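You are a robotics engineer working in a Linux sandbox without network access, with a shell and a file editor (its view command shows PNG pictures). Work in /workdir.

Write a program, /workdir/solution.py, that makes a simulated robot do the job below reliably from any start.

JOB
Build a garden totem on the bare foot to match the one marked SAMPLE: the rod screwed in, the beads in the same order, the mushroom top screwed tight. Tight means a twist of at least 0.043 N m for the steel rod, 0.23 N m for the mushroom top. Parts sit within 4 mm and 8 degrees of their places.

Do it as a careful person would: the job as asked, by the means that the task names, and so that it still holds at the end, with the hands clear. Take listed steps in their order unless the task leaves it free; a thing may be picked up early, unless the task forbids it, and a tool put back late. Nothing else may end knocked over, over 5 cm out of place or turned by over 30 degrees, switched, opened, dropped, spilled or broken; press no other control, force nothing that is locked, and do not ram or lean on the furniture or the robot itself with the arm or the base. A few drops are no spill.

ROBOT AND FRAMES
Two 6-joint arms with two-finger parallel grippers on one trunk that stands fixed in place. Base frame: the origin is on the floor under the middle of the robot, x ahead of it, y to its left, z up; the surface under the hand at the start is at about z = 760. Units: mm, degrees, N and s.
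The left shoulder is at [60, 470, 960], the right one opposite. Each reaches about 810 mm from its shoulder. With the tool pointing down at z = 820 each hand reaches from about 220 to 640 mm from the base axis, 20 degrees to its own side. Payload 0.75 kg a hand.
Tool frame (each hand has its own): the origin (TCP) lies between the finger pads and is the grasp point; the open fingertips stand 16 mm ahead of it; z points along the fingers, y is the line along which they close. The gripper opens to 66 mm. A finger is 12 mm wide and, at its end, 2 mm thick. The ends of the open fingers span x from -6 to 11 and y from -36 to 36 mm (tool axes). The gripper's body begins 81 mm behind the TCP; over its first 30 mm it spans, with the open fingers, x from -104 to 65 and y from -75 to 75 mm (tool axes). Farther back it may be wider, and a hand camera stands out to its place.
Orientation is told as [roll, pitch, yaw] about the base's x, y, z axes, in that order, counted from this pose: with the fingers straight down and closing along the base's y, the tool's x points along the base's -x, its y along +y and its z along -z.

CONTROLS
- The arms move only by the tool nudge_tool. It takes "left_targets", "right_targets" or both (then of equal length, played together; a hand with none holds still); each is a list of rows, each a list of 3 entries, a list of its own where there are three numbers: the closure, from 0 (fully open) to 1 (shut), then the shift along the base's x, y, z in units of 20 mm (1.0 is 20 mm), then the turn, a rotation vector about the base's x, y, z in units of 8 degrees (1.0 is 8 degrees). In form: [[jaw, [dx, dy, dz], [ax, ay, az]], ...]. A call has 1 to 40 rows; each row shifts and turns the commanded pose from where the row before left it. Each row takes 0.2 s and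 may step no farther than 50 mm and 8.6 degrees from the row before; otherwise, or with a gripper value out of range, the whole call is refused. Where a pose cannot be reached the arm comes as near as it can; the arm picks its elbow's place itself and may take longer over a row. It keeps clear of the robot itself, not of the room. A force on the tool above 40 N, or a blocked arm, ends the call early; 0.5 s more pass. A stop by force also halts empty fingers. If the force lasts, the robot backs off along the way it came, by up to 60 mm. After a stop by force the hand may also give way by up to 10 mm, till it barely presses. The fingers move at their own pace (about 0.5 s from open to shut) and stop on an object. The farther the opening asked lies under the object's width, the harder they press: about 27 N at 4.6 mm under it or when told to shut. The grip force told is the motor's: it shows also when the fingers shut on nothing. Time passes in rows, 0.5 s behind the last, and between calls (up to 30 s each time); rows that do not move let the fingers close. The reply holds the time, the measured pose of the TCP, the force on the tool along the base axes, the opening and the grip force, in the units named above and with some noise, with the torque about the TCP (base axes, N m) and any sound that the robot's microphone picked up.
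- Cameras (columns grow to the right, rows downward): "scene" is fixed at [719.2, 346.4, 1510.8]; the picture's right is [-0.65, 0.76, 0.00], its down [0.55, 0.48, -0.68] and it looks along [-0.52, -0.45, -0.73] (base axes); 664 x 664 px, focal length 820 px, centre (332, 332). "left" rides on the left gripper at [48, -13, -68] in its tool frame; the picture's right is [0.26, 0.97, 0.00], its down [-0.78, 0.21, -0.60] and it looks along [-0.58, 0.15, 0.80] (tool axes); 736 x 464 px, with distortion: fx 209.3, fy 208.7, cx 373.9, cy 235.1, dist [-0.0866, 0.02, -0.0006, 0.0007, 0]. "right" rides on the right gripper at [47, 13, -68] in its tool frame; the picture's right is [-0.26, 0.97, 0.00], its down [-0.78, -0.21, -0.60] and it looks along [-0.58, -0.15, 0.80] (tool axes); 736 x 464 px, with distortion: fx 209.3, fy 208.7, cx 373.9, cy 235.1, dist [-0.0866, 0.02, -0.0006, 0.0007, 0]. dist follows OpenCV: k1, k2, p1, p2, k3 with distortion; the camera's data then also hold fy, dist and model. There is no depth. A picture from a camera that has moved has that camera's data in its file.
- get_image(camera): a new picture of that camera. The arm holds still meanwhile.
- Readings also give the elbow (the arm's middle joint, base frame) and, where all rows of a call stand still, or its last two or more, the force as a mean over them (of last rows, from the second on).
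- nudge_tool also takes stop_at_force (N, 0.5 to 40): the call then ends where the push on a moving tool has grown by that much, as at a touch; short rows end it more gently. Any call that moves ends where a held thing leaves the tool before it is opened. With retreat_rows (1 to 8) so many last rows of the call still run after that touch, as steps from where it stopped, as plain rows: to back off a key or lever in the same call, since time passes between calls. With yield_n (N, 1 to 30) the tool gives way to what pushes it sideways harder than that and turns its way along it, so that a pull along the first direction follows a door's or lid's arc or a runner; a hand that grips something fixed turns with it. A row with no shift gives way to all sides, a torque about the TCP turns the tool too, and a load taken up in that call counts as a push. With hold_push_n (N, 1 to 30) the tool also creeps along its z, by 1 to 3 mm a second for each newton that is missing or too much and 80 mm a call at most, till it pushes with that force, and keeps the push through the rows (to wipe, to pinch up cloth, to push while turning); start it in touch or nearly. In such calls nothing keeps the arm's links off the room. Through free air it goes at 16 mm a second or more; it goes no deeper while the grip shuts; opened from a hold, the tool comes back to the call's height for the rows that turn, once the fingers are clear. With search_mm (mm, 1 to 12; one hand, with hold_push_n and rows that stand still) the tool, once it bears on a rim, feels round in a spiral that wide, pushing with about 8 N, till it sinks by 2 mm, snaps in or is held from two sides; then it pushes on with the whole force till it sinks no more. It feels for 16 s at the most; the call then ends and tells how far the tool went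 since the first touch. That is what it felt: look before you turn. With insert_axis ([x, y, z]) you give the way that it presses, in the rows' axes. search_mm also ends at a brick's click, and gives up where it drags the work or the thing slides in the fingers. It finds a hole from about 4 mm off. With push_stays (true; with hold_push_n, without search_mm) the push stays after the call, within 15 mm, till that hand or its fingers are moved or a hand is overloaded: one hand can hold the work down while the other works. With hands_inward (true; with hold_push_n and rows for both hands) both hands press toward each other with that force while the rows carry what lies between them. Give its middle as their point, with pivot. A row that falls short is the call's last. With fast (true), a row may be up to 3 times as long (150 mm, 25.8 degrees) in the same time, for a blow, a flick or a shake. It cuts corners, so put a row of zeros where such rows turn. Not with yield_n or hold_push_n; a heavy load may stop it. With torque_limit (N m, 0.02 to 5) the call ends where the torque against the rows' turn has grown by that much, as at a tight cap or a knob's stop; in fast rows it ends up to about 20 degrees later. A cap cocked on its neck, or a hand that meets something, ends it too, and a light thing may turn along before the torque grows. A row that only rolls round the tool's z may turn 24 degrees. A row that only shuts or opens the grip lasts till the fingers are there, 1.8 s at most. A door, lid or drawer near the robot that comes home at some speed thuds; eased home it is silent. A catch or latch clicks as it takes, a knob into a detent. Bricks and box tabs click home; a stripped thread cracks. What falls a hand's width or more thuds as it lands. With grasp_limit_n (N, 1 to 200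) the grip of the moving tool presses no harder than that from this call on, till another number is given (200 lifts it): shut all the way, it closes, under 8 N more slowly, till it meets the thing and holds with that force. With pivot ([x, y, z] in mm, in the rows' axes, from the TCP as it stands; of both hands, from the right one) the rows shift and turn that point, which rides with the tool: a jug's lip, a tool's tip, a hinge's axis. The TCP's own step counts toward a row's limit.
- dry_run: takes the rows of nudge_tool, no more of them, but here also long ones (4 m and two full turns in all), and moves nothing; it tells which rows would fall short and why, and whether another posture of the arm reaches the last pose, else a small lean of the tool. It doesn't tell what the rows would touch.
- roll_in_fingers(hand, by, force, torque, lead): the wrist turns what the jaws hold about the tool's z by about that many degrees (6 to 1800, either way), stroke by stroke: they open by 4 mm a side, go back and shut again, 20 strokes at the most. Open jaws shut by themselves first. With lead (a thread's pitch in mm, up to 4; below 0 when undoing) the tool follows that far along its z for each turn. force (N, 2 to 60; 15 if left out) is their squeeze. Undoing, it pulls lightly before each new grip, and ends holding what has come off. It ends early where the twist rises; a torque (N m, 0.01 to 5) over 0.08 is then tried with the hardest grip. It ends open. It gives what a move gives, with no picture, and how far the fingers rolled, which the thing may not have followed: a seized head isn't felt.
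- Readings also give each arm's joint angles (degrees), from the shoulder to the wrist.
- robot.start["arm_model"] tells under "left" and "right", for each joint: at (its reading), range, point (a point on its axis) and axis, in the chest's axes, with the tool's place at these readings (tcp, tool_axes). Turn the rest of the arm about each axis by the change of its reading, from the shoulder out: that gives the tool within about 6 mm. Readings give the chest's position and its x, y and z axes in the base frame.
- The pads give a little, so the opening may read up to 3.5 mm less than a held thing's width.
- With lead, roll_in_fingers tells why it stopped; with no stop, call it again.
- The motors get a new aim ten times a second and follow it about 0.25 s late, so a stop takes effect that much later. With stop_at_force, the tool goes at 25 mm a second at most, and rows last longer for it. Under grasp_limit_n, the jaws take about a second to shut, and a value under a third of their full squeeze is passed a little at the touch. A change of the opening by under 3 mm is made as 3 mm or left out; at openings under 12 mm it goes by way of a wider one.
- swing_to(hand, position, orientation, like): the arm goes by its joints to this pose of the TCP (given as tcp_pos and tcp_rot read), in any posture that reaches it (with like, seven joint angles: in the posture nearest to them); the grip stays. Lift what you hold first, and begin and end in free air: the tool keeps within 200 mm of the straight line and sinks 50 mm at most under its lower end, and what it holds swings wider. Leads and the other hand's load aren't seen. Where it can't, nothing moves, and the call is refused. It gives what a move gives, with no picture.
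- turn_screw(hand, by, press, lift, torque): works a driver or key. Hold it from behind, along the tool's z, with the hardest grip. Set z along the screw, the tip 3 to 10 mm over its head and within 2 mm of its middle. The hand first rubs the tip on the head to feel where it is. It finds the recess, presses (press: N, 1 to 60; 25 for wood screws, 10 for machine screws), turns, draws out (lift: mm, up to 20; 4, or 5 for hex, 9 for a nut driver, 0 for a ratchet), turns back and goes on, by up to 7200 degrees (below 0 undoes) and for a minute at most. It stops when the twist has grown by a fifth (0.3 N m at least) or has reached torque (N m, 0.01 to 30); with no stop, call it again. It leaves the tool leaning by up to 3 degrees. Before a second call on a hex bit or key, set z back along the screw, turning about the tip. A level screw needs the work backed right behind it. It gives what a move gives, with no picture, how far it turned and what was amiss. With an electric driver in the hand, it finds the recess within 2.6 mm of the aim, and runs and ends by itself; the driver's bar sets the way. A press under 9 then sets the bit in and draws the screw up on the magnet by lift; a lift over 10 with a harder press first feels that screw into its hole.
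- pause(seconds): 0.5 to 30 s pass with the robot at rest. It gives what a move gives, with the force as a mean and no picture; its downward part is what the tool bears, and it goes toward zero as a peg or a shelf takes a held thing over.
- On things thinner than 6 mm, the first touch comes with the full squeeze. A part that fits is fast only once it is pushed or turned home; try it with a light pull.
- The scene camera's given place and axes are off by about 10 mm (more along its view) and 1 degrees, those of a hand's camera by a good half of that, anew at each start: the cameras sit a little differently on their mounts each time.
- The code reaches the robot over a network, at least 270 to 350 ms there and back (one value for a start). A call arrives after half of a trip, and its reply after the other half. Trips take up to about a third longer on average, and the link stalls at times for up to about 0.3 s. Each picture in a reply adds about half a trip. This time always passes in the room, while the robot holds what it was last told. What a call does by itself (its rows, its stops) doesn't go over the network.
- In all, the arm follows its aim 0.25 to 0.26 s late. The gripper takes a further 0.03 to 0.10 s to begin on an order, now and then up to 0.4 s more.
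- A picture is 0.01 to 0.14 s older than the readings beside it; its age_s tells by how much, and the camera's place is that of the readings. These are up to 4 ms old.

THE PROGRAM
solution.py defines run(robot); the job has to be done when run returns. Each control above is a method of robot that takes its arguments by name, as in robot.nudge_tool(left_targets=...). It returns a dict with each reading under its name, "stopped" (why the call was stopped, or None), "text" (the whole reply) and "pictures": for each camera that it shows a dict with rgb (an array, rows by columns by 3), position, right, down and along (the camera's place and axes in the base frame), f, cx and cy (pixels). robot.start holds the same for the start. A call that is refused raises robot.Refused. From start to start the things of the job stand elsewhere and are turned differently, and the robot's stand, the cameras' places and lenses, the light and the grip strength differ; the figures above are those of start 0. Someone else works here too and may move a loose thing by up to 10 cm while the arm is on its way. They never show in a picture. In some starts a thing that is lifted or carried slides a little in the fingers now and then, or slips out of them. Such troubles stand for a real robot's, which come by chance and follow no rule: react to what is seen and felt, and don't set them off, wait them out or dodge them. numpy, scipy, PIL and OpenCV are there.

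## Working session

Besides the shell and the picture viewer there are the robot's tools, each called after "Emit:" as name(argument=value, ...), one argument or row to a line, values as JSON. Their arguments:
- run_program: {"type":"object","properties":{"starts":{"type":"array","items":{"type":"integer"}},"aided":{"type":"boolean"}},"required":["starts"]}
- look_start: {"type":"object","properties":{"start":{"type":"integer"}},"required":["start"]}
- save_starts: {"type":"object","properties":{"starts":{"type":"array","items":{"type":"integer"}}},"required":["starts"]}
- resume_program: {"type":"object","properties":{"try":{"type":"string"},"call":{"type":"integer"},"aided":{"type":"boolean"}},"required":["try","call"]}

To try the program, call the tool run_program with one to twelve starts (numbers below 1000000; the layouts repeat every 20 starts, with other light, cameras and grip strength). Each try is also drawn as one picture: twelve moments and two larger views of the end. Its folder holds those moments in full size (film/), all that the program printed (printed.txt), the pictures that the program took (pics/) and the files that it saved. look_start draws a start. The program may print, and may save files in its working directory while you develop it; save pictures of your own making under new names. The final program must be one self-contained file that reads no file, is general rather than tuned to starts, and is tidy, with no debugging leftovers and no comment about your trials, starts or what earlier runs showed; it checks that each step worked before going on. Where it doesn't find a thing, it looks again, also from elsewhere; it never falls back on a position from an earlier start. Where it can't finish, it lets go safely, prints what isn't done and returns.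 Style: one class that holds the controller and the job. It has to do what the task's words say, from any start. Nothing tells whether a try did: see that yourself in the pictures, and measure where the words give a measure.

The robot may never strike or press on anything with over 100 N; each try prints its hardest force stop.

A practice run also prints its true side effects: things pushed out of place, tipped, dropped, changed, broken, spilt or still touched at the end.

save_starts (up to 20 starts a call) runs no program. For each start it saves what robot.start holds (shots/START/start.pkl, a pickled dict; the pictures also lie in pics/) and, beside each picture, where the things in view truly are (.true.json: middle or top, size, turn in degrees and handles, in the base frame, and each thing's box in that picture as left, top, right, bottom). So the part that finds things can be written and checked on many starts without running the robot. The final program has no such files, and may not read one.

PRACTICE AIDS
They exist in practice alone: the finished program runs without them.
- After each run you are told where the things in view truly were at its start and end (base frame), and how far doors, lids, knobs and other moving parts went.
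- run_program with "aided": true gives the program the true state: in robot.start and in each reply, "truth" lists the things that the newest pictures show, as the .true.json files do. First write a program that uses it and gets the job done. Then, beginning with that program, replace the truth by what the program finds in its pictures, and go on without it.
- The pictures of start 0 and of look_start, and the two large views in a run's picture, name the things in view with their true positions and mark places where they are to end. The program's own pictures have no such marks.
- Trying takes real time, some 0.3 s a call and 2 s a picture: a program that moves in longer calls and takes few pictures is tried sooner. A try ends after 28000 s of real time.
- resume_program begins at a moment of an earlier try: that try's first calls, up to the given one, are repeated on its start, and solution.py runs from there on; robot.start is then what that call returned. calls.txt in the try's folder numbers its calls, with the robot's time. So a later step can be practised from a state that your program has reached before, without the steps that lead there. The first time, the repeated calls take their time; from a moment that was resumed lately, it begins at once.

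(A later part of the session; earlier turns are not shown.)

```bash
cd /workdir; ls; ls src; wc -l src/*.py; cat src/e_job.py
```

```text
dev
pics
runs
shots
solution.py
src
start0
a_head.py
b_cam.py
c_parts.py
carveV.pkl
d_room.py
dev.py
e_job.py
ed.py
mk.py
o1.txt
o2.txt
p1.py
p2.py
p3.py
p4.py
sol.py
st.py
state.py
sumup.sh
sviews.pkl
t0.py
t1.py
t10.py
t11.py
t12.py
t13.py
t14.py
t15.py
t16.py
t17.py
t18.py
t19.py
t2.py
t20.py
t21.py
t22.py
t23.py
t24.py
t25.py
t26.py
t27.py
t28.py
t29.py
t3.py
t30.py
t31.py
t32.py
t33.py
t34.py
t35.py
t4.py
t5.py
t6.py
t7.py
t8.py
t9.py
u.py
views.pkl
x1.py
   210 src/a_head.py
   349 src/b_cam.py
   309 src/c_parts.py
   159 src/d_room.py
   170 src/dev.py
   665 src/e_job.py
    11 src/ed.py
     6 src/mk.py
    29 src/p1.py
    21 src/p2.py
    37 src/p3.py
   110 src/p4.py
  1692 src/sol.py
     7 src/st.py
     2 src/state.py
     4 src/t0.py
    13 src/t1.py
    35 src/t10.py
    13 src/t11.py
    18 src/t12.py
    11 src/t13.py
    10 src/t14.py
    14 src/t15.py
    13 src/t16.py
    13 src/t17.py
     9 src/t18.py
    11 src/t19.py
     4 src/t2.py
     8 src/t20.py
    12 src/t21.py
    12 src/t22.py
    12 src/t23.py
    17 src/t24.py
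    10 src/t25.py
    13 src/t26.py
    10 src/t27.py
    17 src/t28.py
    29 src/t29.py
    23 src/t3.py
    33 src/t30.py
     9 src/t31.py
    16 src/t32.py
    16 src/t33.py
    15 src/t34.py
    11 src/t35.py
     6 src/t4.py
    21 src/t5.py
    13 src/t6.py
    18 src/t7.py
    24 src/t8.py
    11 src/t9.py
    75 src/u.py
    29 src/x1.py
  4405 total
# The controller and the job

MODEL_DOUBT = np.r_[np.array([1, 0.7, 0.7, 2, 1.5, 3.5]) * DEG, 25, 25, 1.5, 6 * DEG]
MODEL_DRIFT = np.r_[np.array([0.15, 0.15, 0.2, 0.6, 0.4, 0.6]) * DEG, 0.3, 0.3, 0, 0.05 * DEG]
MOUNT_DOUBT, FOOT_PLAY = np.repeat([0.3, 0.002], 3), np.array([0.7, 0.7, 0.02])
PARKING = {"left": np.array([280.0, 470, 1100]), "right": np.array([280.0, -470, 1100])}
SEARCH_SPOTS = [(-60, 130), (-60, -130), (40, 0), (-140, 0), (40, 260), (-120, 280), (60, -130), (-120, -280),
                (160, 130), (160, -100), (0, -320), (0, 400)]
BEST_LEAN, PLACING_LEANS, SETTING_LEANS = 25 * DEG, (-22 * DEG, 48 * DEG), (-46 * DEG, 60 * DEG)
GRASP_LEANS = np.array([-150, -135, -120, -105, -90, -75, -60, -40, -20, -10, 0, 10, 18, 25, 32, 40, 47,
                        60, 75, 90, 105, 120, 135, 150, 165, 180]) * DEG
BOARD_SEEN = 0.33


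class TotemBuilder:
    """Steers both arms by what their cameras see of the board, and builds the totem with them."""

    def __init__(self, robot):
        self.robot, self.reply = robot, robot.start
        self.arms = [Record(hand=hand, model=np.r_[np.zeros(8), BOARD_LEVEL, 0], doubt=np.diag(MODEL_DOUBT ** 2),
                            mount=relative(make_view(robot.start["pictures"][hand]), *read_pose(robot.start, hand)),
                            seen=read_joints(robot.start, hand), command=None, trim=np.zeros(6),
                            opening=FULL_OPENING, white=None, part=None, held=None, parked=False)
                     for hand in SHOULDER]
        self.foot, self.poses = np.zeros(3), {ROD.name: IN_HOLDER}
        self.last_spots, self.order, self.built = {}, [], []

    # Moving

    def joints(self, arm):
        return read_joints(self.reply, arm.hand)

    def tool(self, arm):
        return true_pose(arm.hand, arm.model, self.joints(arm))

    def reading(self, arm, name):
        return np.array(self.reply[arm.hand + "_" + name], float)

    def anchor(self, arm):
        """Sets the arm's command to where the arm is, so that the command is known."""
        if arm.command is None:
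            q = self.joints(arm)
            command = q + dead_band(q)[0]
            place, axes, _ = forward(arm.hand, command)
            angles = Rotation.from_matrix(axes @ DOWN).as_euler("xyz", degrees=True)
            self.reply = self.robot.swing_to(hand=arm.hand, position=place.tolist(), orientation=angles.tolist(),
                                             like=self.reading(arm, "joint angles").tolist())
            arm.command = command

    def nudge(self, arm, steps, **options):
        jaw = float(np.clip(1 - arm.opening / FULL_OPENING, 0, 1))
        rows = [[jaw, (shift / 20).tolist(), (vector / (8 * DEG)).tolist()] for shift, vector in steps]
        for first in range(0, len(rows), 40):
            self.reply = self.robot.nudge_tool(**{arm.hand + "_targets": rows[first:first + 40]}, **options)
            cause = self.reply["stopped"]
            if cause:
                arm.command = None
                if arm.part or not ("left the tool" in cause or "torque" in cause):
                    raise RuntimeError(cause)
                return

    def send(self, arm, commands, fast=False, **options):
        """Plays joint commands as rows of tool steps."""
        poses, steps = [forward(arm.hand, q) for q in [arm.command] + commands], []
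        for (place, axes, _), (next_place, next_axes, _) in zip(poses, poses[1:]):
            shift, vector = next_place - place, turn_vector(next_axes @ axes.T)
            count = 1 + int(max(np.linalg.norm(shift) / 48, np.linalg.norm(vector) / ((25 if fast else 8.4) * DEG)))
            steps += [(shift / count, vector / count)] * count
        arm.command = commands[-1]
        self.nudge(arm, steps + [np.zeros((2, 3))], fast=fast, **options)

    def steer(self, arm, route, free=True, **options):
        """Leads the joints along a route, allowing for their sag and friction; a free move refines that."""
        self.anchor(arm)
        q = self.joints(arm)
        middle, half = dead_band(q)
        side, run, commands = np.clip((arm.command - q - middle) / half, -1, 1), np.zeros(6), []
        for step in np.diff([q] + route, axis=0):
            q = q + step
            side, run = np.clip(side + step / (0.04 * DEG), -1, 1), np.where(step * run >= 0, run + step, step)
            middle, half = dead_band(q)
            commands.append(q + middle + side * (half + arm.trim))
        self.send(arm, commands, **options)
        if free and arm.command is not None:
            if np.linalg.norm(forward(arm.hand, q)[0] - self.reading(arm, "tcp_pos")) > 12:
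                arm.command = None
                raise RuntimeError("the " + arm.hand + " arm doesn't get where it should")
            short = (q - self.joints(arm)) * (np.abs(run) > DEG)
            short /= max(1, np.abs(short).max() / (0.4 * DEG))
            arm.command = arm.command - 0.45 * short
            arm.trim = np.clip(arm.trim + 0.12 * short * np.sign(run), -0.2 * DEG, 0.3 * DEG)

    def slide(self, arm, place, axes, step=25.0, free=True):
        self.steer(arm, line_between(arm, self.tool(arm), place, axes, step), free)

    def travel(self, arm, place, axes):
        """Goes to a pose over everything on the table, with the other arm out of the way."""
        for other in self.arms:
            if other is not arm:
                self.park(other)
        arm.parked = False
        self.steer(arm, route_between(arm, self.maps(), self.load_points(arm), self.tool(arm), place, axes))

    def park(self, arm):
        if not arm.parked:
            goal = true_pose(arm.hand, arm.model, inverse(arm.hand, PARKING[arm.hand], DOWN))
            self.steer(arm, route_between(arm, self.maps(), self.load_points(arm), self.tool(arm), **vars(goal)))
            arm.parked = True

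    def settle(self, arm, place, axes, point=GRIP_POINT, leeway=0.8, tries=5):
        """Takes out what a move has left over at a point of the tool, with as few joints as will do."""
        scale = 1 / np.array([leeway, leeway, 2, 1.2 * DEG, 1.2 * DEG, 2 * DEG])
        last_way, last_q = np.zeros(6), self.joints(arm)
        for _ in range(tries):
            self.anchor(arm)
            q, tool = self.joints(arm), self.tool(arm)
            miss = scale * np.r_[place + axes @ point - posed(point, tool), turn_vector(axes @ tool.axes.T)]
            if np.linalg.norm(miss) < 1.2:
                return
            shifts, turns = about_z(-arm.model[9]) @ forward(arm.hand, q + arm.model[:6])[2].reshape(2, 3, 6)
            step = fewest_joints(np.r_[shifts + np.cross(turns.T, axes @ point).T, turns] * scale[:, None], miss)
            if not step.any():
                return
            way, (middle, half) = np.sign(step), dead_band(q)
            command = np.where(way == 0, (arm.command + q + middle) / 2, q + step + middle + way * (half + arm.trim))
            stuck = (way != 0) & (way == last_way) & (np.abs(q - last_q) < 0.06 * DEG)
            last_way, last_q = way, q
            self.send(arm, [np.where(stuck, way * np.maximum(way * command, way * arm.command + JOINT_JERK), command)])

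    def sink(self, arm, place, axes, depths):
        """Goes down from a pose to one depth after the other, till something holds the tool back."""
        for depth in depths:
            self.slide(arm, place - Z * depth, axes, free=False)
            short = self.tool(arm).place[2] - place[2] + depth
            if short > 6 or (short > 4 and self.reading(arm, "wrist_force")[2] > 12):
                return

    def set_jaws(self, arm, opening, force=FULL_GRIP):
        arm.opening = opening
        self.nudge(arm, [np.zeros((2, 3))], grasp_limit_n=force)

    def grips(self, arm, part):
        return max(2 * part.radius - 7, 2) < self.reading(arm, "grip_width") < 2 * part.radius + 2.5

    def maps(self, *without):
        return height_maps([posed(PARTS[name].bulk, pose) for name, pose in self.poses.items() if name not in without])

    def load_points(self, arm):
        points = gripper_points(self.reading(arm, "grip_width"))
        return np.r_[points, posed(arm.part.bulk, arm.held)] if arm.part else points

    # Looking

    def photograph(self, arm):
        return make_view(self.robot.get_image(camera=arm.hand)["pictures"][arm.hand])

    def carried(self, arm):
        """The corners of the fingers and of what they hold, in the board's frame."""
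        bodies = list(finger_corners(self.reading(arm, "grip_width"), -45.0))
        bodies += [posed(arm.part.bulk, arm.held)] if arm.part else []
        return [posed(corners, self.tool(arm)) for corners in bodies]

    def align(self, arm, view, model, doubt, rough):
        """The arm's model, its doubt and the view as a fit of the board corrects them, with the fit's quality."""
        def seen_with(model):
            tool = true_pose(arm.hand, model, self.joints(arm))
            return placed(view, posed(arm.mount.eye, tool), tool.axes @ arm.mount.axes)

        expected, probes = seen_with(model), [seen_with(model + step) for step in np.eye(10) * 1e-4]
        white = measure_white(expected)
        view.white = expected.white = arm.white if white is None else white
        if view.white is None:
            return Record(quality=0.0)
        effect = np.stack([np.r_[probe.eye - expected.eye, turn_vector(probe.axes @ expected.axes.T)] / 1e-4
                           for probe in probes], 1)
        view_doubt, prior = effect @ doubt @ effect.T + np.diag(MOUNT_DOUBT ** 2), np.diag(np.r_[[0] * 6, FOOT_PLAY ** 2])
        prior[:6, :6] = view_doubt
        hiding = self.carried(arm) + [posed(PARTS[name].bulk, pose) for name, pose in self.poses.items()]
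        solids = BOARD + [solid(corners, edged=False) for corners in hiding]
        state, covariance, quality = fit_board(expected, solids, search_board(expected)[0] if rough else np.zeros(6), prior)
        gain = doubt @ effect.T @ np.linalg.inv(view_doubt)
        return Record(model=model + gain @ state[:6], doubt=doubt - gain @ (view_doubt - covariance[:6, :6]) @ gain.T,
                      view=shifted(expected, state), foot=state[6:] * FLAT, quality=quality)

    def lock_on(self, arm, view, boards):
        """Tries rough poses of the board on a view and adopts the best, if the board truly shows there."""
        doubt = np.diag(MODEL_DOUBT ** 2)
        fits = [self.align(arm, view, np.r_[np.zeros(6), board], doubt, True) for board in boards]
        fit = max(fits, key=lambda fit: fit.quality)
        if fit.quality < BOARD_SEEN:
            return False
        fit = self.align(arm, view, fit.model, doubt, False)
        arm.model, arm.doubt, arm.white, arm.seen = fit.model, fit.doubt, fit.view.white, self.joints(arm)
        self.note_parts(arm, fit.view)
        return True

    def look(self, arm):
        """Takes a picture, corrects the arm's model by it and notes where the loose parts lie."""
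        view, q = self.photograph(arm), self.joints(arm)
        doubt = arm.doubt + np.diag(MODEL_DRIFT * min(1, 0.15 + 2 * np.abs(q - arm.seen).max())) ** 2
        fit = self.align(arm, view, arm.model, doubt, False)
        if fit.quality < BOARD_SEEN:
            other = self.align(arm, view, arm.model, doubt + np.diag(MODEL_DOUBT ** 2) / 4, True)
            fit = other if other.quality > max(BOARD_SEEN, fit.quality + 0.1) else fit
        arm.model, arm.doubt, arm.white, arm.seen, self.foot = fit.model, fit.doubt, fit.view.white, q, fit.foot
        fit.view.quality = fit.quality
        self.note_parts(arm, fit.view)
        return fit.view

    def note_parts(self, arm, view):
        sort_colours(view)
        view.found, view.carried = {}, self.carried(arm)
        for name, part in PARTS.items():
            if name not in self.built and part is not arm.part:
                pose = find_loose(view, part, self.poses.get(name))
                if pose:
                    self.poses[name] = view.found[name] = pose

    def find_board(self):
        """Lets each arm's camera find the board, from one place after another."""
        lost, known = list(self.arms), []
        for out, aside, lean in ((400, 190, 10), (470, 190, 25), (330, 260, 0), (450, 330, 20)):
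            for arm in lost:
                side = np.sign(SHOULDER[arm.hand][1])
                goal = inverse(arm.hand, np.array([out, side * aside, 1100]), leaning(-side * 30 * DEG, lean * DEG))
                self.steer(arm, list(np.linspace(self.joints(arm), goal, 10)[1:]))
            views = {arm.hand: self.photograph(arm) for arm in lost}
            for arm in lost:
                arm.mount.rgb = np.maximum(arm.mount.rgb, views[arm.hand].rgb)  # only the fingers stay dark
                arm.mount = find_mount(arm.mount, self.reading(arm, "grip_width"))
            for arm in lost * 2:
                view = views[arm.hand]
                if arm.white is None and self.lock_on(arm, view, known or guess_board_poses(view, 3)):
                    known = [arm.model[6:]]
            lost = [arm for arm in lost if arm.white is None]
            if not lost:
                return
        raise RuntimeError("the board isn't found")

    def view_spot(self, spot, distance, lean, aside=0.0):
        """Looks at a spot from about this distance and lean, with the arm that does so best."""
        maps, choices = self.maps(), []
        for arm in self.arms:
            points = self.load_points(arm)
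            for swing, more, farther in itertools.product(np.arange(-60, 61, 20) * DEG, (0, 0.2, 0.4), (0, 60, 130)):
< truncated lines 367-489 >
....find(part)
        grasp = self.plan_grasp(part, pose)
        arm = grasp.arm
        self.set_jaws(arm, grasp.opening)
        if grasp.ease < 0.3 or part is ROD:
            self.travel(arm, grasp.aloft, grasp.axes)
            self.look(arm)
            self.slide(arm, grasp.place + 65 * grasp.way, grasp.axes, 12)
        else:
            self.travel(arm, within_reach(arm, grasp.place + 65 * grasp.way, grasp.axes), grasp.axes)
        for height in (25, 0, None):
            view = self.look(arm)
            seen = view.found.get(part.name)
            if not seen and height != 25 and (part is ROD or colour_share(view, part, pose) > 0.8):
                seen = pose
            if not seen:
                self.forget(part)
                return None
            before, after = axis_near(part, pose, Z), axis_near(part, seen, axis_near(part, pose, Z))
            if np.linalg.norm(seen.place - pose.place) > (12 if height == 25 else 5) or tilt_between(before, after) > 0.2:
                return None
            pose, grasp = seen, grasp_with(part, seen, turn(np.cross(before, after)) @ grasp.axes, self.maps(part.name))
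            if not grasp:
                return None
            if height is not None:
                self.slide(arm, grasp.place + height * grasp.way, grasp.axes, 12)
            if height != 25:
                self.settle(arm, grasp.place, grasp.axes, leeway=1.0)
        grasp.arm = arm
        return grasp

    def pick_up(self, part):
        grasp = next(filter(None, (self.approach(part) for _ in range(6))), None)
        if not grasp:
            raise RuntimeError("the " + part.name + " doesn't keep still")
        arm = grasp.arm
        self.set_jaws(arm, 0)
        if not self.grips(arm, part):
            raise RuntimeError("the grasp missed the " + part.name)
        self.forget(part)
        arm.part, arm.held = part, pinched(grasp.pose, self.tool(arm))
        self.slide(arm, grasp.place + (20 + part.hover) * grasp.way, grasp.axes, 10, free=False)
        return arm

    def let_go(self, arm, clear_at):
        """Opens the fingers where they are and lifts them to this height."""
        part, tool = arm.part, self.tool(arm)
        self.poses[part.name] = Record(place=posed(arm.held.place, tool), axes=tool.axes @ arm.held.axes)
        arm.part = None
        self.set_jaws(arm, opening_for(part))
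        self.slide(arm, tool.place * FLAT + Z * clear_at, tool.axes, 15)

    def plan_setting_down(self, arm):
        """The tool's pose that stands the held part on a free and handy spot of the board; the rod is laid down."""
        part, held, maps, choices = arm.part, arm.held, self.maps(), []
        wanted = upright_grip(part, held)[0] - (part is ROD) * np.pi / 2
        points = gripper_points(opening_for(part))
        shoulder = min(map(shoulder_of, self.arms), key=np.linalg.norm)
        spots = [spot for spot in box(range(-110, 41, 30), range(-90, 211, 30), (0,))
                 if np.linalg.norm(spot) > 100 and headroom(maps[14], spot + circle(8) * 18).min() >= 0]
        leans = np.unique(np.clip(np.clip(wanted, *SETTING_LEANS) + np.array([-18, -8, 0, 8, 18]) * DEG, *SETTING_LEANS))
        for spot, swing, lean in itertools.product(spots, np.arange(-120, 121, 30) * DEG, leans):
            axes = leaning(heading(spot - shoulder_of(arm)) + swing, lean)
            place = spot - axes @ held.place * FLAT + Z * (1 - (posed(part.corners, held) @ axes[2]).min())
            ease = ease_of(arm, maps, points, [place, place + 40 * Z], axes)
            if ease is not None:
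                far = max(np.linalg.norm(spot - shoulder) - 580, 0)
                choices.append((ease - 3 * abs(lean - wanted) - far / 100, place, axes))
        if not choices:
            raise RuntimeError("there is no room to put the " + part.name + " down")
        return max(choices, key=lambda choice: choice[0])[1:]

    def set_down(self, arm):
        part, (place, axes) = arm.part, self.plan_setting_down(arm)
        self.travel(arm, place + 30 * Z, axes)
        self.look(arm)
        self.slide(arm, place + 6 * Z, axes, 12)
        self.sink(arm, place + 6 * Z, axes, (3, 6))
        self.let_go(arm, place[2] + 70)
        self.forget(part)

    def bring_over_foot(self, part):
        """Takes a part and holds it upright a little over its way in; gives the arm and its tool axes."""
        arm = next((arm for arm in self.arms if arm.part is part), None)
        for _ in range(8):
            if not arm or not arm.part:
                arm = self.pick_up(part)
            plan = self.plan_placing(arm, part, arm.held, self.maps(*self.built))
            if not plan:
                self.set_down(arm)
                continue
            self.travel(arm, self.place_over(arm, plan.axes, part.hover), plan.axes)
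            if self.check_hold(arm) and (part is not ROD or self.check_length(arm, plan.axes)):
                return arm, plan.axes
        raise RuntimeError("the " + part.name + " can't be held upright")

    def place_over(self, arm, axes, gap):
        """The tool's place that holds the part's lower end this far over its way in."""
        return self.foot + Z * (arm.part.entry + gap) - axes @ lower_end(arm.part, arm.held)

    def depth_in(self, arm):
        """Looks how far the part's lower end lies under its way in."""
        self.look_at_foot(arm)
        return arm.part.entry - posed(lower_end(arm.part, arm.held), self.tool(arm))[2]

    def check_length(self, arm, axes):
        """Sets the rod on the foot beside the hole, to feel where its end is; True if it hasn't slid far."""
        place = self.place_over(arm, axes, 0) + 12 * unit(axes[:, 1] * FLAT)
        self.sink(arm, place, axes, np.r_[np.arange(-ROD.hover, 0, 4), 0, 2, 4])
        slid = -self.depth_in(arm)
        arm.held = Record(place=arm.held.place - slid * axes[2], axes=arm.held.axes)
        self.slide(arm, self.tool(arm).place + 10 * Z, axes, 5)
        return abs(slid) < 3

    def touch_down(self, arm, axes, depth):
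        """Lowers the part on the totem's axis; gives how far its end got into its way in."""
        self.slide(arm, self.place_over(arm, axes, 4), axes, 8)
        self.look_at_foot(arm)
        self.settle(arm, self.place_over(arm, axes, 4), axes, lower_end(arm.part, arm.held), 0.5)
        self.sink(arm, self.place_over(arm, axes, 0), axes, np.arange(-2, depth + 1, 2))
        return self.depth_in(arm)

    def enter(self, part, depth, enough):
        """Feeds a part's lower end into the foot or onto the rod, feeling about if it doesn't go at once."""
        arm, axes = self.bring_over_foot(part)
        held = arm.held
        for arm.held in likely_holds(part, held):
            upright = axes @ held.axes @ arm.held.axes.T
            if self.touch_down(arm, upright, depth) > enough:
                return arm, upright
            arm.held = held
            self.slide(arm, self.tool(arm).place + 20 * Z, upright, 8)
            if not self.check_hold(arm):
                break
        raise RuntimeError("the " + part.name + " doesn't go in")

    def height_on_totem(self, view, part):
        """How far over its seat a part shows on the totem; None if it doesn't show there."""
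        middle = upright_at(self.foot + Z * (self.seat(part) + part.thread / 2))
        seen = view and find_standing(view, part, middle, np.array([0.7, 0.7, 4]))
        if not seen or (np.abs(seen.place - middle.place) > [4, 4, 10]).any():
            return None
        return seen.place[2] - self.seat(part)

    def confirm(self, view, part):
        if self.height_on_totem(view, part) is not None:
            self.poses[part.name] = upright_at(self.foot + Z * (self.seat(part) + part.thread))
            self.built.append(part.name)
        return part.name in self.built

    def add(self, part):
        """Stands the rod in the foot, threads a bead or sets the top on the rod, and sees that it is there."""
        if part.name in self.last_spots and not any(arm.part for arm in self.arms):
            if self.confirm(self.view_spot(Z * self.seat(part), 190, 25 * DEG), part):
                return
            if part.name in self.poses and np.linalg.norm(self.poses[part.name].place[:2]) < 15:
                self.forget(part)
        if part is ROD:
            arm, axes = self.enter(part, ROD_LEAD_IN + 3, 1.6)
        elif part is TOP:
            arm, axes = self.enter(part, TOP_LEAD_IN + 3, 4.0)
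        else:
            arm, axes = self.enter(part, 12, 8.0)
            height = release_height(part, arm.held, axes, self.seat(part))
            self.slide(arm, self.foot + Z * height - axes @ arm.held.place, axes, 8, free=False)
        self.let_go(arm, max(self.seat(part) + part.height / 2 + part.thread, ROD_TIP) + 35)
        if not self.confirm(self.look_at_foot(arm), part):
            raise RuntimeError("the " + part.name + " doesn't show on the totem")

    # Screwing

    def sweep(self, plan, orientations, height, **options):
        """Swings the tool round the totem's axis."""
        route = [joints_for(plan.arm, self.foot + Z * height - axes @ TURNING_POINT, axes) for axes in orientations]
        self.steer(plan.arm, route, fast=plan.fast, **options)

    def stroke(self, plan, part, height, force, push, **limit):
        """Grips at this height, turns clockwise, lets go and turns back; True if the twist ended the turn."""
        arm, axes = plan.arm, plan.sweep[0]
        self.settle(arm, self.foot + Z * height - axes @ TURNING_POINT, axes, TURNING_POINT, 1.3, 3)
        self.set_jaws(arm, 0, force)
        if not self.grips(arm, part):
            raise RuntimeError("the fingers missed the " + part.name)
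        self.sweep(plan, plan.sweep[1:], height - push, free=False, **limit)
        tight = "torque" in (self.reply["stopped"] or "")
        self.set_jaws(arm, min(2 * part.radius + 13, FULL_OPENING))
        reached = np.argmax([(axes * self.tool(arm).axes).sum() for axes in plan.sweep])
        self.sweep(plan, plan.sweep[max(reached - 1, 0)::-1], height)
        return tight

    def spare_thread(self, part):
        """Looks from the side how far a part still stands over its seat."""
        for arm in self.arms:
            if arm.opening < FULL_OPENING:
                self.set_jaws(arm, FULL_OPENING)
        for aside in (0, 0.6, -0.6):
            spare = self.height_on_totem(self.view_spot(Z * (ROD_TIP - 20), 150, 40 * DEG, aside), part)
            if spare is not None:
                return float(np.clip(spare, 0, part.thread))
        raise RuntimeError("the " + part.name + " doesn't show on the totem")

    def begin_strokes(self, plan, part, height):
        """Comes down round the part and looks from both ends of a stroke, with the fingers open."""
        arm, middle = plan.arm, len(plan.sweep) // 2
        axes = plan.sweep[middle]
        self.set_jaws(arm, opening_for(part))
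        self.travel(arm, within_reach(arm, self.foot + Z * (height + 55) - axes @ TURNING_POINT, axes), axes)
        self.look_at_foot(arm)
        self.slide(arm, self.foot + Z * height - axes @ TURNING_POINT, axes, 12)
        self.sweep(plan, plan.sweep[middle::-1], height)
        self.look_at_foot(arm)
        self.sweep(plan, plan.sweep[1:], height)
        self.look_at_foot(arm)
        self.sweep(plan, plan.sweep[-2::-1], height)

    def tighten_rod(self):
        """The rod's small twist drowns in the joints' friction: turns on till it shows home, then some more."""
        plan = self.plan_strokes(ROD)
        for _ in range(4):
            spare = self.spare_thread(ROD)
            home, height = spare < 1.5, self.seat(ROD) + ROD.turning_level + spare
            self.begin_strokes(plan, ROD, height)
            for done in np.arange(0, spare + (2.5 if home else 1), PITCH * plan.angle / (2 * np.pi)):
                self.stroke(plan, ROD, height - min(done, spare), FULL_GRIP, 4 if spare - done > 3 else 1.5)
            if home:
                self.poses[ROD.name] = upright_at(self.foot + Z * self.seat(ROD))
                return
        raise RuntimeError("the rod doesn't go down its thread")

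    def tighten_top(self):
        """Turns the top till the twist stops two strokes in a row; grips harder if the fingers slip before."""
        plan, spare = self.plan_strokes(TOP), self.spare_thread(TOP)
        height, force, stops = self.seat(TOP) + TOP.turning_level + spare, 19.0, 0
        self.begin_strokes(plan, TOP, height)
        for done in np.arange(0, 2 * TOP_THREAD, PITCH * plan.angle / (2 * np.pi)):
            tight = self.stroke(plan, TOP, height - min(done, spare), force, 3 if spare - done > 2 else 1.5,
                                torque_limit=1.3 * TOP_TWIST)
            stops = stops + 1 if tight else 0
            if stops == 2:
                break
            force += done > spare + 1.5
        if self.spare_thread(TOP) > 2 or stops < 2:
            raise RuntimeError("the top doesn't screw tight")

    # The job

    def recover(self):
        """After a trouble: notes what has left the fingers, frees empty ones and lifts the hand."""
        for arm in self.arms:
            if arm.parked:
                continue
            tool = self.tool(arm)
            if arm.part and not self.grips(arm, arm.part):
                self.last_spots[arm.part.name], arm.part = tool.place, None
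            if not arm.part:
                self.set_jaws(arm, FULL_OPENING)
            self.slide(arm, tool.place + Z * 30, tool.axes, 10)

    def attempt(self, step, *parts):
        """Does a step; after a trouble, makes things safe and begins it anew. False if it never works."""
        for earlier in range(6):
            try:
                if earlier:
                    self.recover()
                step(*parts)
                return True
            except (RuntimeError, self.robot.Refused) as trouble:
                print("Trouble:", trouble)
        return False

    def withdraw(self):
        for arm in self.arms:
            if arm.part:
                self.set_down(arm)
            if arm.white is not None:
                self.park(arm)

    def steps(self):
        yield "finding the board", self.find_board
        yield "reading the sample", self.read_sample
        yield "standing the rod in the foot", self.add, ROD
        yield "screwing the rod tight", self.tighten_rod
        for bead in self.order:
            yield "threading the " + bead.name, self.add, bead
        yield "setting the top on the rod", self.add, TOP
        yield "screwing the top tight", self.tighten_top

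    def build(self):
        steps = self.steps()
        for name, *step in steps:
            if not self.attempt(*step):
                print("Not done:", ", ".join([name] + [later[0] for later in steps]))
                self.attempt(self.recover)
        self.attempt(self.withdraw)


def run(robot):
    TotemBuilder(robot).build()
```

```bash
cd /workdir; sed -n 255,392p src/e_job.py
```

```text
        return self.look(arm)

    def read_sample(self):
        for aside in (0, 0.6, -0.6):
            view = self.view_spot(SAMPLE + 95 * Z, 230, 40 * DEG, aside)
            self.order = view and read_order(view, SAMPLE)
            if self.order:
                return
        raise RuntimeError("the sample's beads can't be made out")

    def find(self, part):
        """Where a part lies; if that isn't known, looks for it from one place after another."""
        near = [self.last_spots[part.name][:2]] if part.name in self.last_spots else []
        for spot in near + SEARCH_SPOTS:
            if part.name in self.poses:
                break
            self.view_spot(np.r_[spot, 0.0], 300, 5 * DEG)
        if part.name not in self.poses:
            raise RuntimeError("the " + part.name + " isn't found")
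        return self.poses[part.name]

    def forget(self, part):
        self.last_spots[part.name] = self.poses.pop(part.name).place

    def look_at_foot(self, arm):
        view = self.look(arm)
        if view.quality < BOARD_SEEN:
            raise RuntimeError("the foot doesn't show where it should")
        return view

    def check_hold(self, arm):
        """Looks how the part sits in the fingers; True if it sits as was thought."""
        view, held = placed(self.look_at_foot(arm), arm.mount.eye, arm.mount.axes), arm.held
        arm.held = find_held(view, arm.part, held, self.reading(arm, "grip_width"))
        return arm.held is held

    # Planning

    def seat(self, part):
        """The height of a part's middle on the finished totem."""
        if part is ROD:
            return ROD_TIP - ROD_LENGTH / 2
        if part is TOP:
            return ROD_TIP - TOP_LEAD_IN - TOP_THREAD + part.height / 2
        below = itertools.takewhile(lambda bead: bead is not part, self.order)
        return FOOT_HEIGHT + sum(bead.height for bead in below) + part.height / 2

    def plan_placing(self, arm, part, held, maps):
        """The best tool axes that hold a part upright over the foot, with their ease; None if there are none."""
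        lean, upright = upright_grip(part, held)
        if not PLACING_LEANS[0] <= lean <= PLACING_LEANS[1]:
            return None
        seat, points, choices = self.seat(part), gripper_points(opening_for(part)), []
        lowest = seat if part is ROD or part is TOP else release_height(part, held, upright, seat)
        for swing in np.arange(-105, 106, 15) * DEG:
            axes = about_z(heading(-shoulder_of(arm)) + swing) @ upright
            places = [Z * height - axes @ held.place for height in (lowest, part.entry + part.height / 2 + 20)]
            ease = ease_of(arm, maps, points, places, axes)
            if ease is not None:
                choices.append(Record(axes=axes, ease=ease - (lowest - seat) / 100))
        return max(choices, key=lambda choice: choice.ease, default=None)

    def plan_grasp(self, part, pose):
        """The best way to take a part; one that needs no second grasp, if there is one."""
        maps, totem_maps = self.maps(part.name), self.maps(part.name, *self.built)
        frame, holds = tilt_to(axis_near(part, pose, Z)), []
        for arm, lean in itertools.product(self.arms, GRASP_LEANS):
            held = Record(place=GRIP_POINT - part.grip_level * leaning(0, lean)[2], axes=leaning(0, lean).T)
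            placing, lean = self.plan_placing(arm, part, held, totem_maps), upright_grip(part, held)[0]
            worth = placing.ease if placing else -1 - 3 * abs(lean - np.clip(lean, *SETTING_LEANS))
            if lean > part.least_lean:
                holds.append((arm, held.axes.T, worth - abs(lean - BEST_LEAN) / 3 - 0.1 * arm.parked))
        for count, opening in ((72, opening_for(part)), (360, 2 * part.radius + 7)):
            points, choices = gripper_points(opening), []
            for (arm, hold, worth), way in itertools.product(holds, circle(count)):
                axes = frame @ about_z(heading(way)) @ hold
                grasp = axes[2, 2] < -np.cos(61 * DEG) and abs(axes[2, 1]) < 0.45 and grasp_with(part, pose, axes, maps)
                if grasp:
                    grasp.aloft = within_reach(arm, grasp.place + 140 * (-axes[:, 2] if part is ROD else Z), axes)
                    places = [grasp.place, grasp.place + 25 * grasp.way, grasp.aloft]
                    grasp.arm, grasp.opening, grasp.ease = arm, opening, ease_of(arm, maps, points, places, axes)
                    if grasp.ease is not None:
                        choices.append((worth + grasp.ease - abs(axes[2, 1]) / 2 - grasp.lack / 50, grasp))
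            best = max(choices, key=lambda choice: choice[0], default=(0, None))[1]
            if best and best.ease > 0:
                break
        if not best:
            raise RuntimeError("the " + part.name + " can't be reached")
        return best

    def plan_strokes(self, part):
        """The arm, and its tool axes in clockwise order, for the widest stroke about the totem's axis."""
        maps, points, choices = self.maps(*self.built), gripper_points(opening_for(part)), []
        spot = Z * (self.seat(part) + part.turning_level + 3)
        for arm, lean in itertools.product(self.arms, np.array([0, 14, 22, 30, 38, 46]) * DEG):
            def free(axes):
                q = joints_for(arm, spot - axes @ TURNING_POINT, axes)
                return in_range(q, -5 * DEG) and headroom(maps[8], arm_points(arm, q, points)).min() > 5

            swings = np.arange(56, -57, -8) if lean else np.arange(120, -121, -20)
            sweep = [leaning(heading(-shoulder_of(arm)) + swing * DEG, lean) for swing in swings]
            for run in [list(run) for passable, run in itertools.groupby(sweep, free) if passable]:
                angle = (len(run) - 1) * (swings[0] - swings[1]) * DEG
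                choices.append(Record(arm=arm, sweep=run, angle=angle, fast=not lean, worth=angle - lean / 2))
        plan = max(choices, key=lambda choice: choice.worth, default=None)
        if not plan or plan.angle < 20 * DEG:
            raise RuntimeError("there is no room to turn the " + part.name)
        return plan

    # Handling the parts

    def approach(self, part):
        """Brings the open fingers round a part, looking on the way; None if it doesn't lie as was thought."""
        pose = self.find(part)
        grasp = self.plan_grasp(part, pose)
        arm = grasp.arm
        self.set_jaws(arm, grasp.opening)
        if grasp.ease < 0.3 or part is ROD:
            self.travel(arm, grasp.aloft, grasp.axes)
            self.look(arm)
            self.slide(arm, grasp.place + 65 * grasp.way, grasp.axes, 12)
        else:
            self.travel(arm, within_reach(arm, grasp.place + 65 * grasp.way, grasp.axes), grasp.axes)
        for height in (25, 0, None):
            view = self.look(arm)
            seen = view.found.get(part.name)
            if not seen and height != 25 and (part is ROD or colour_share(view, part, pose) > 0.8):
                seen = pose
            if not seen:
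                self.forget(part)
                return None
            before, after = axis_near(part, pose, Z), axis_near(part, seen, axis_near(part, pose, Z))
            if np.linalg.norm(seen.place - pose.place) > (12 if height == 25 else 5) or tilt_between(before, after) > 0.2:
                return None
            pose, grasp = seen, grasp_with(part, seen, turn(np.cross(before, after)) @ grasp.axes, self.maps(part.name))
            if not grasp:
                return None
            if height is not None:
```

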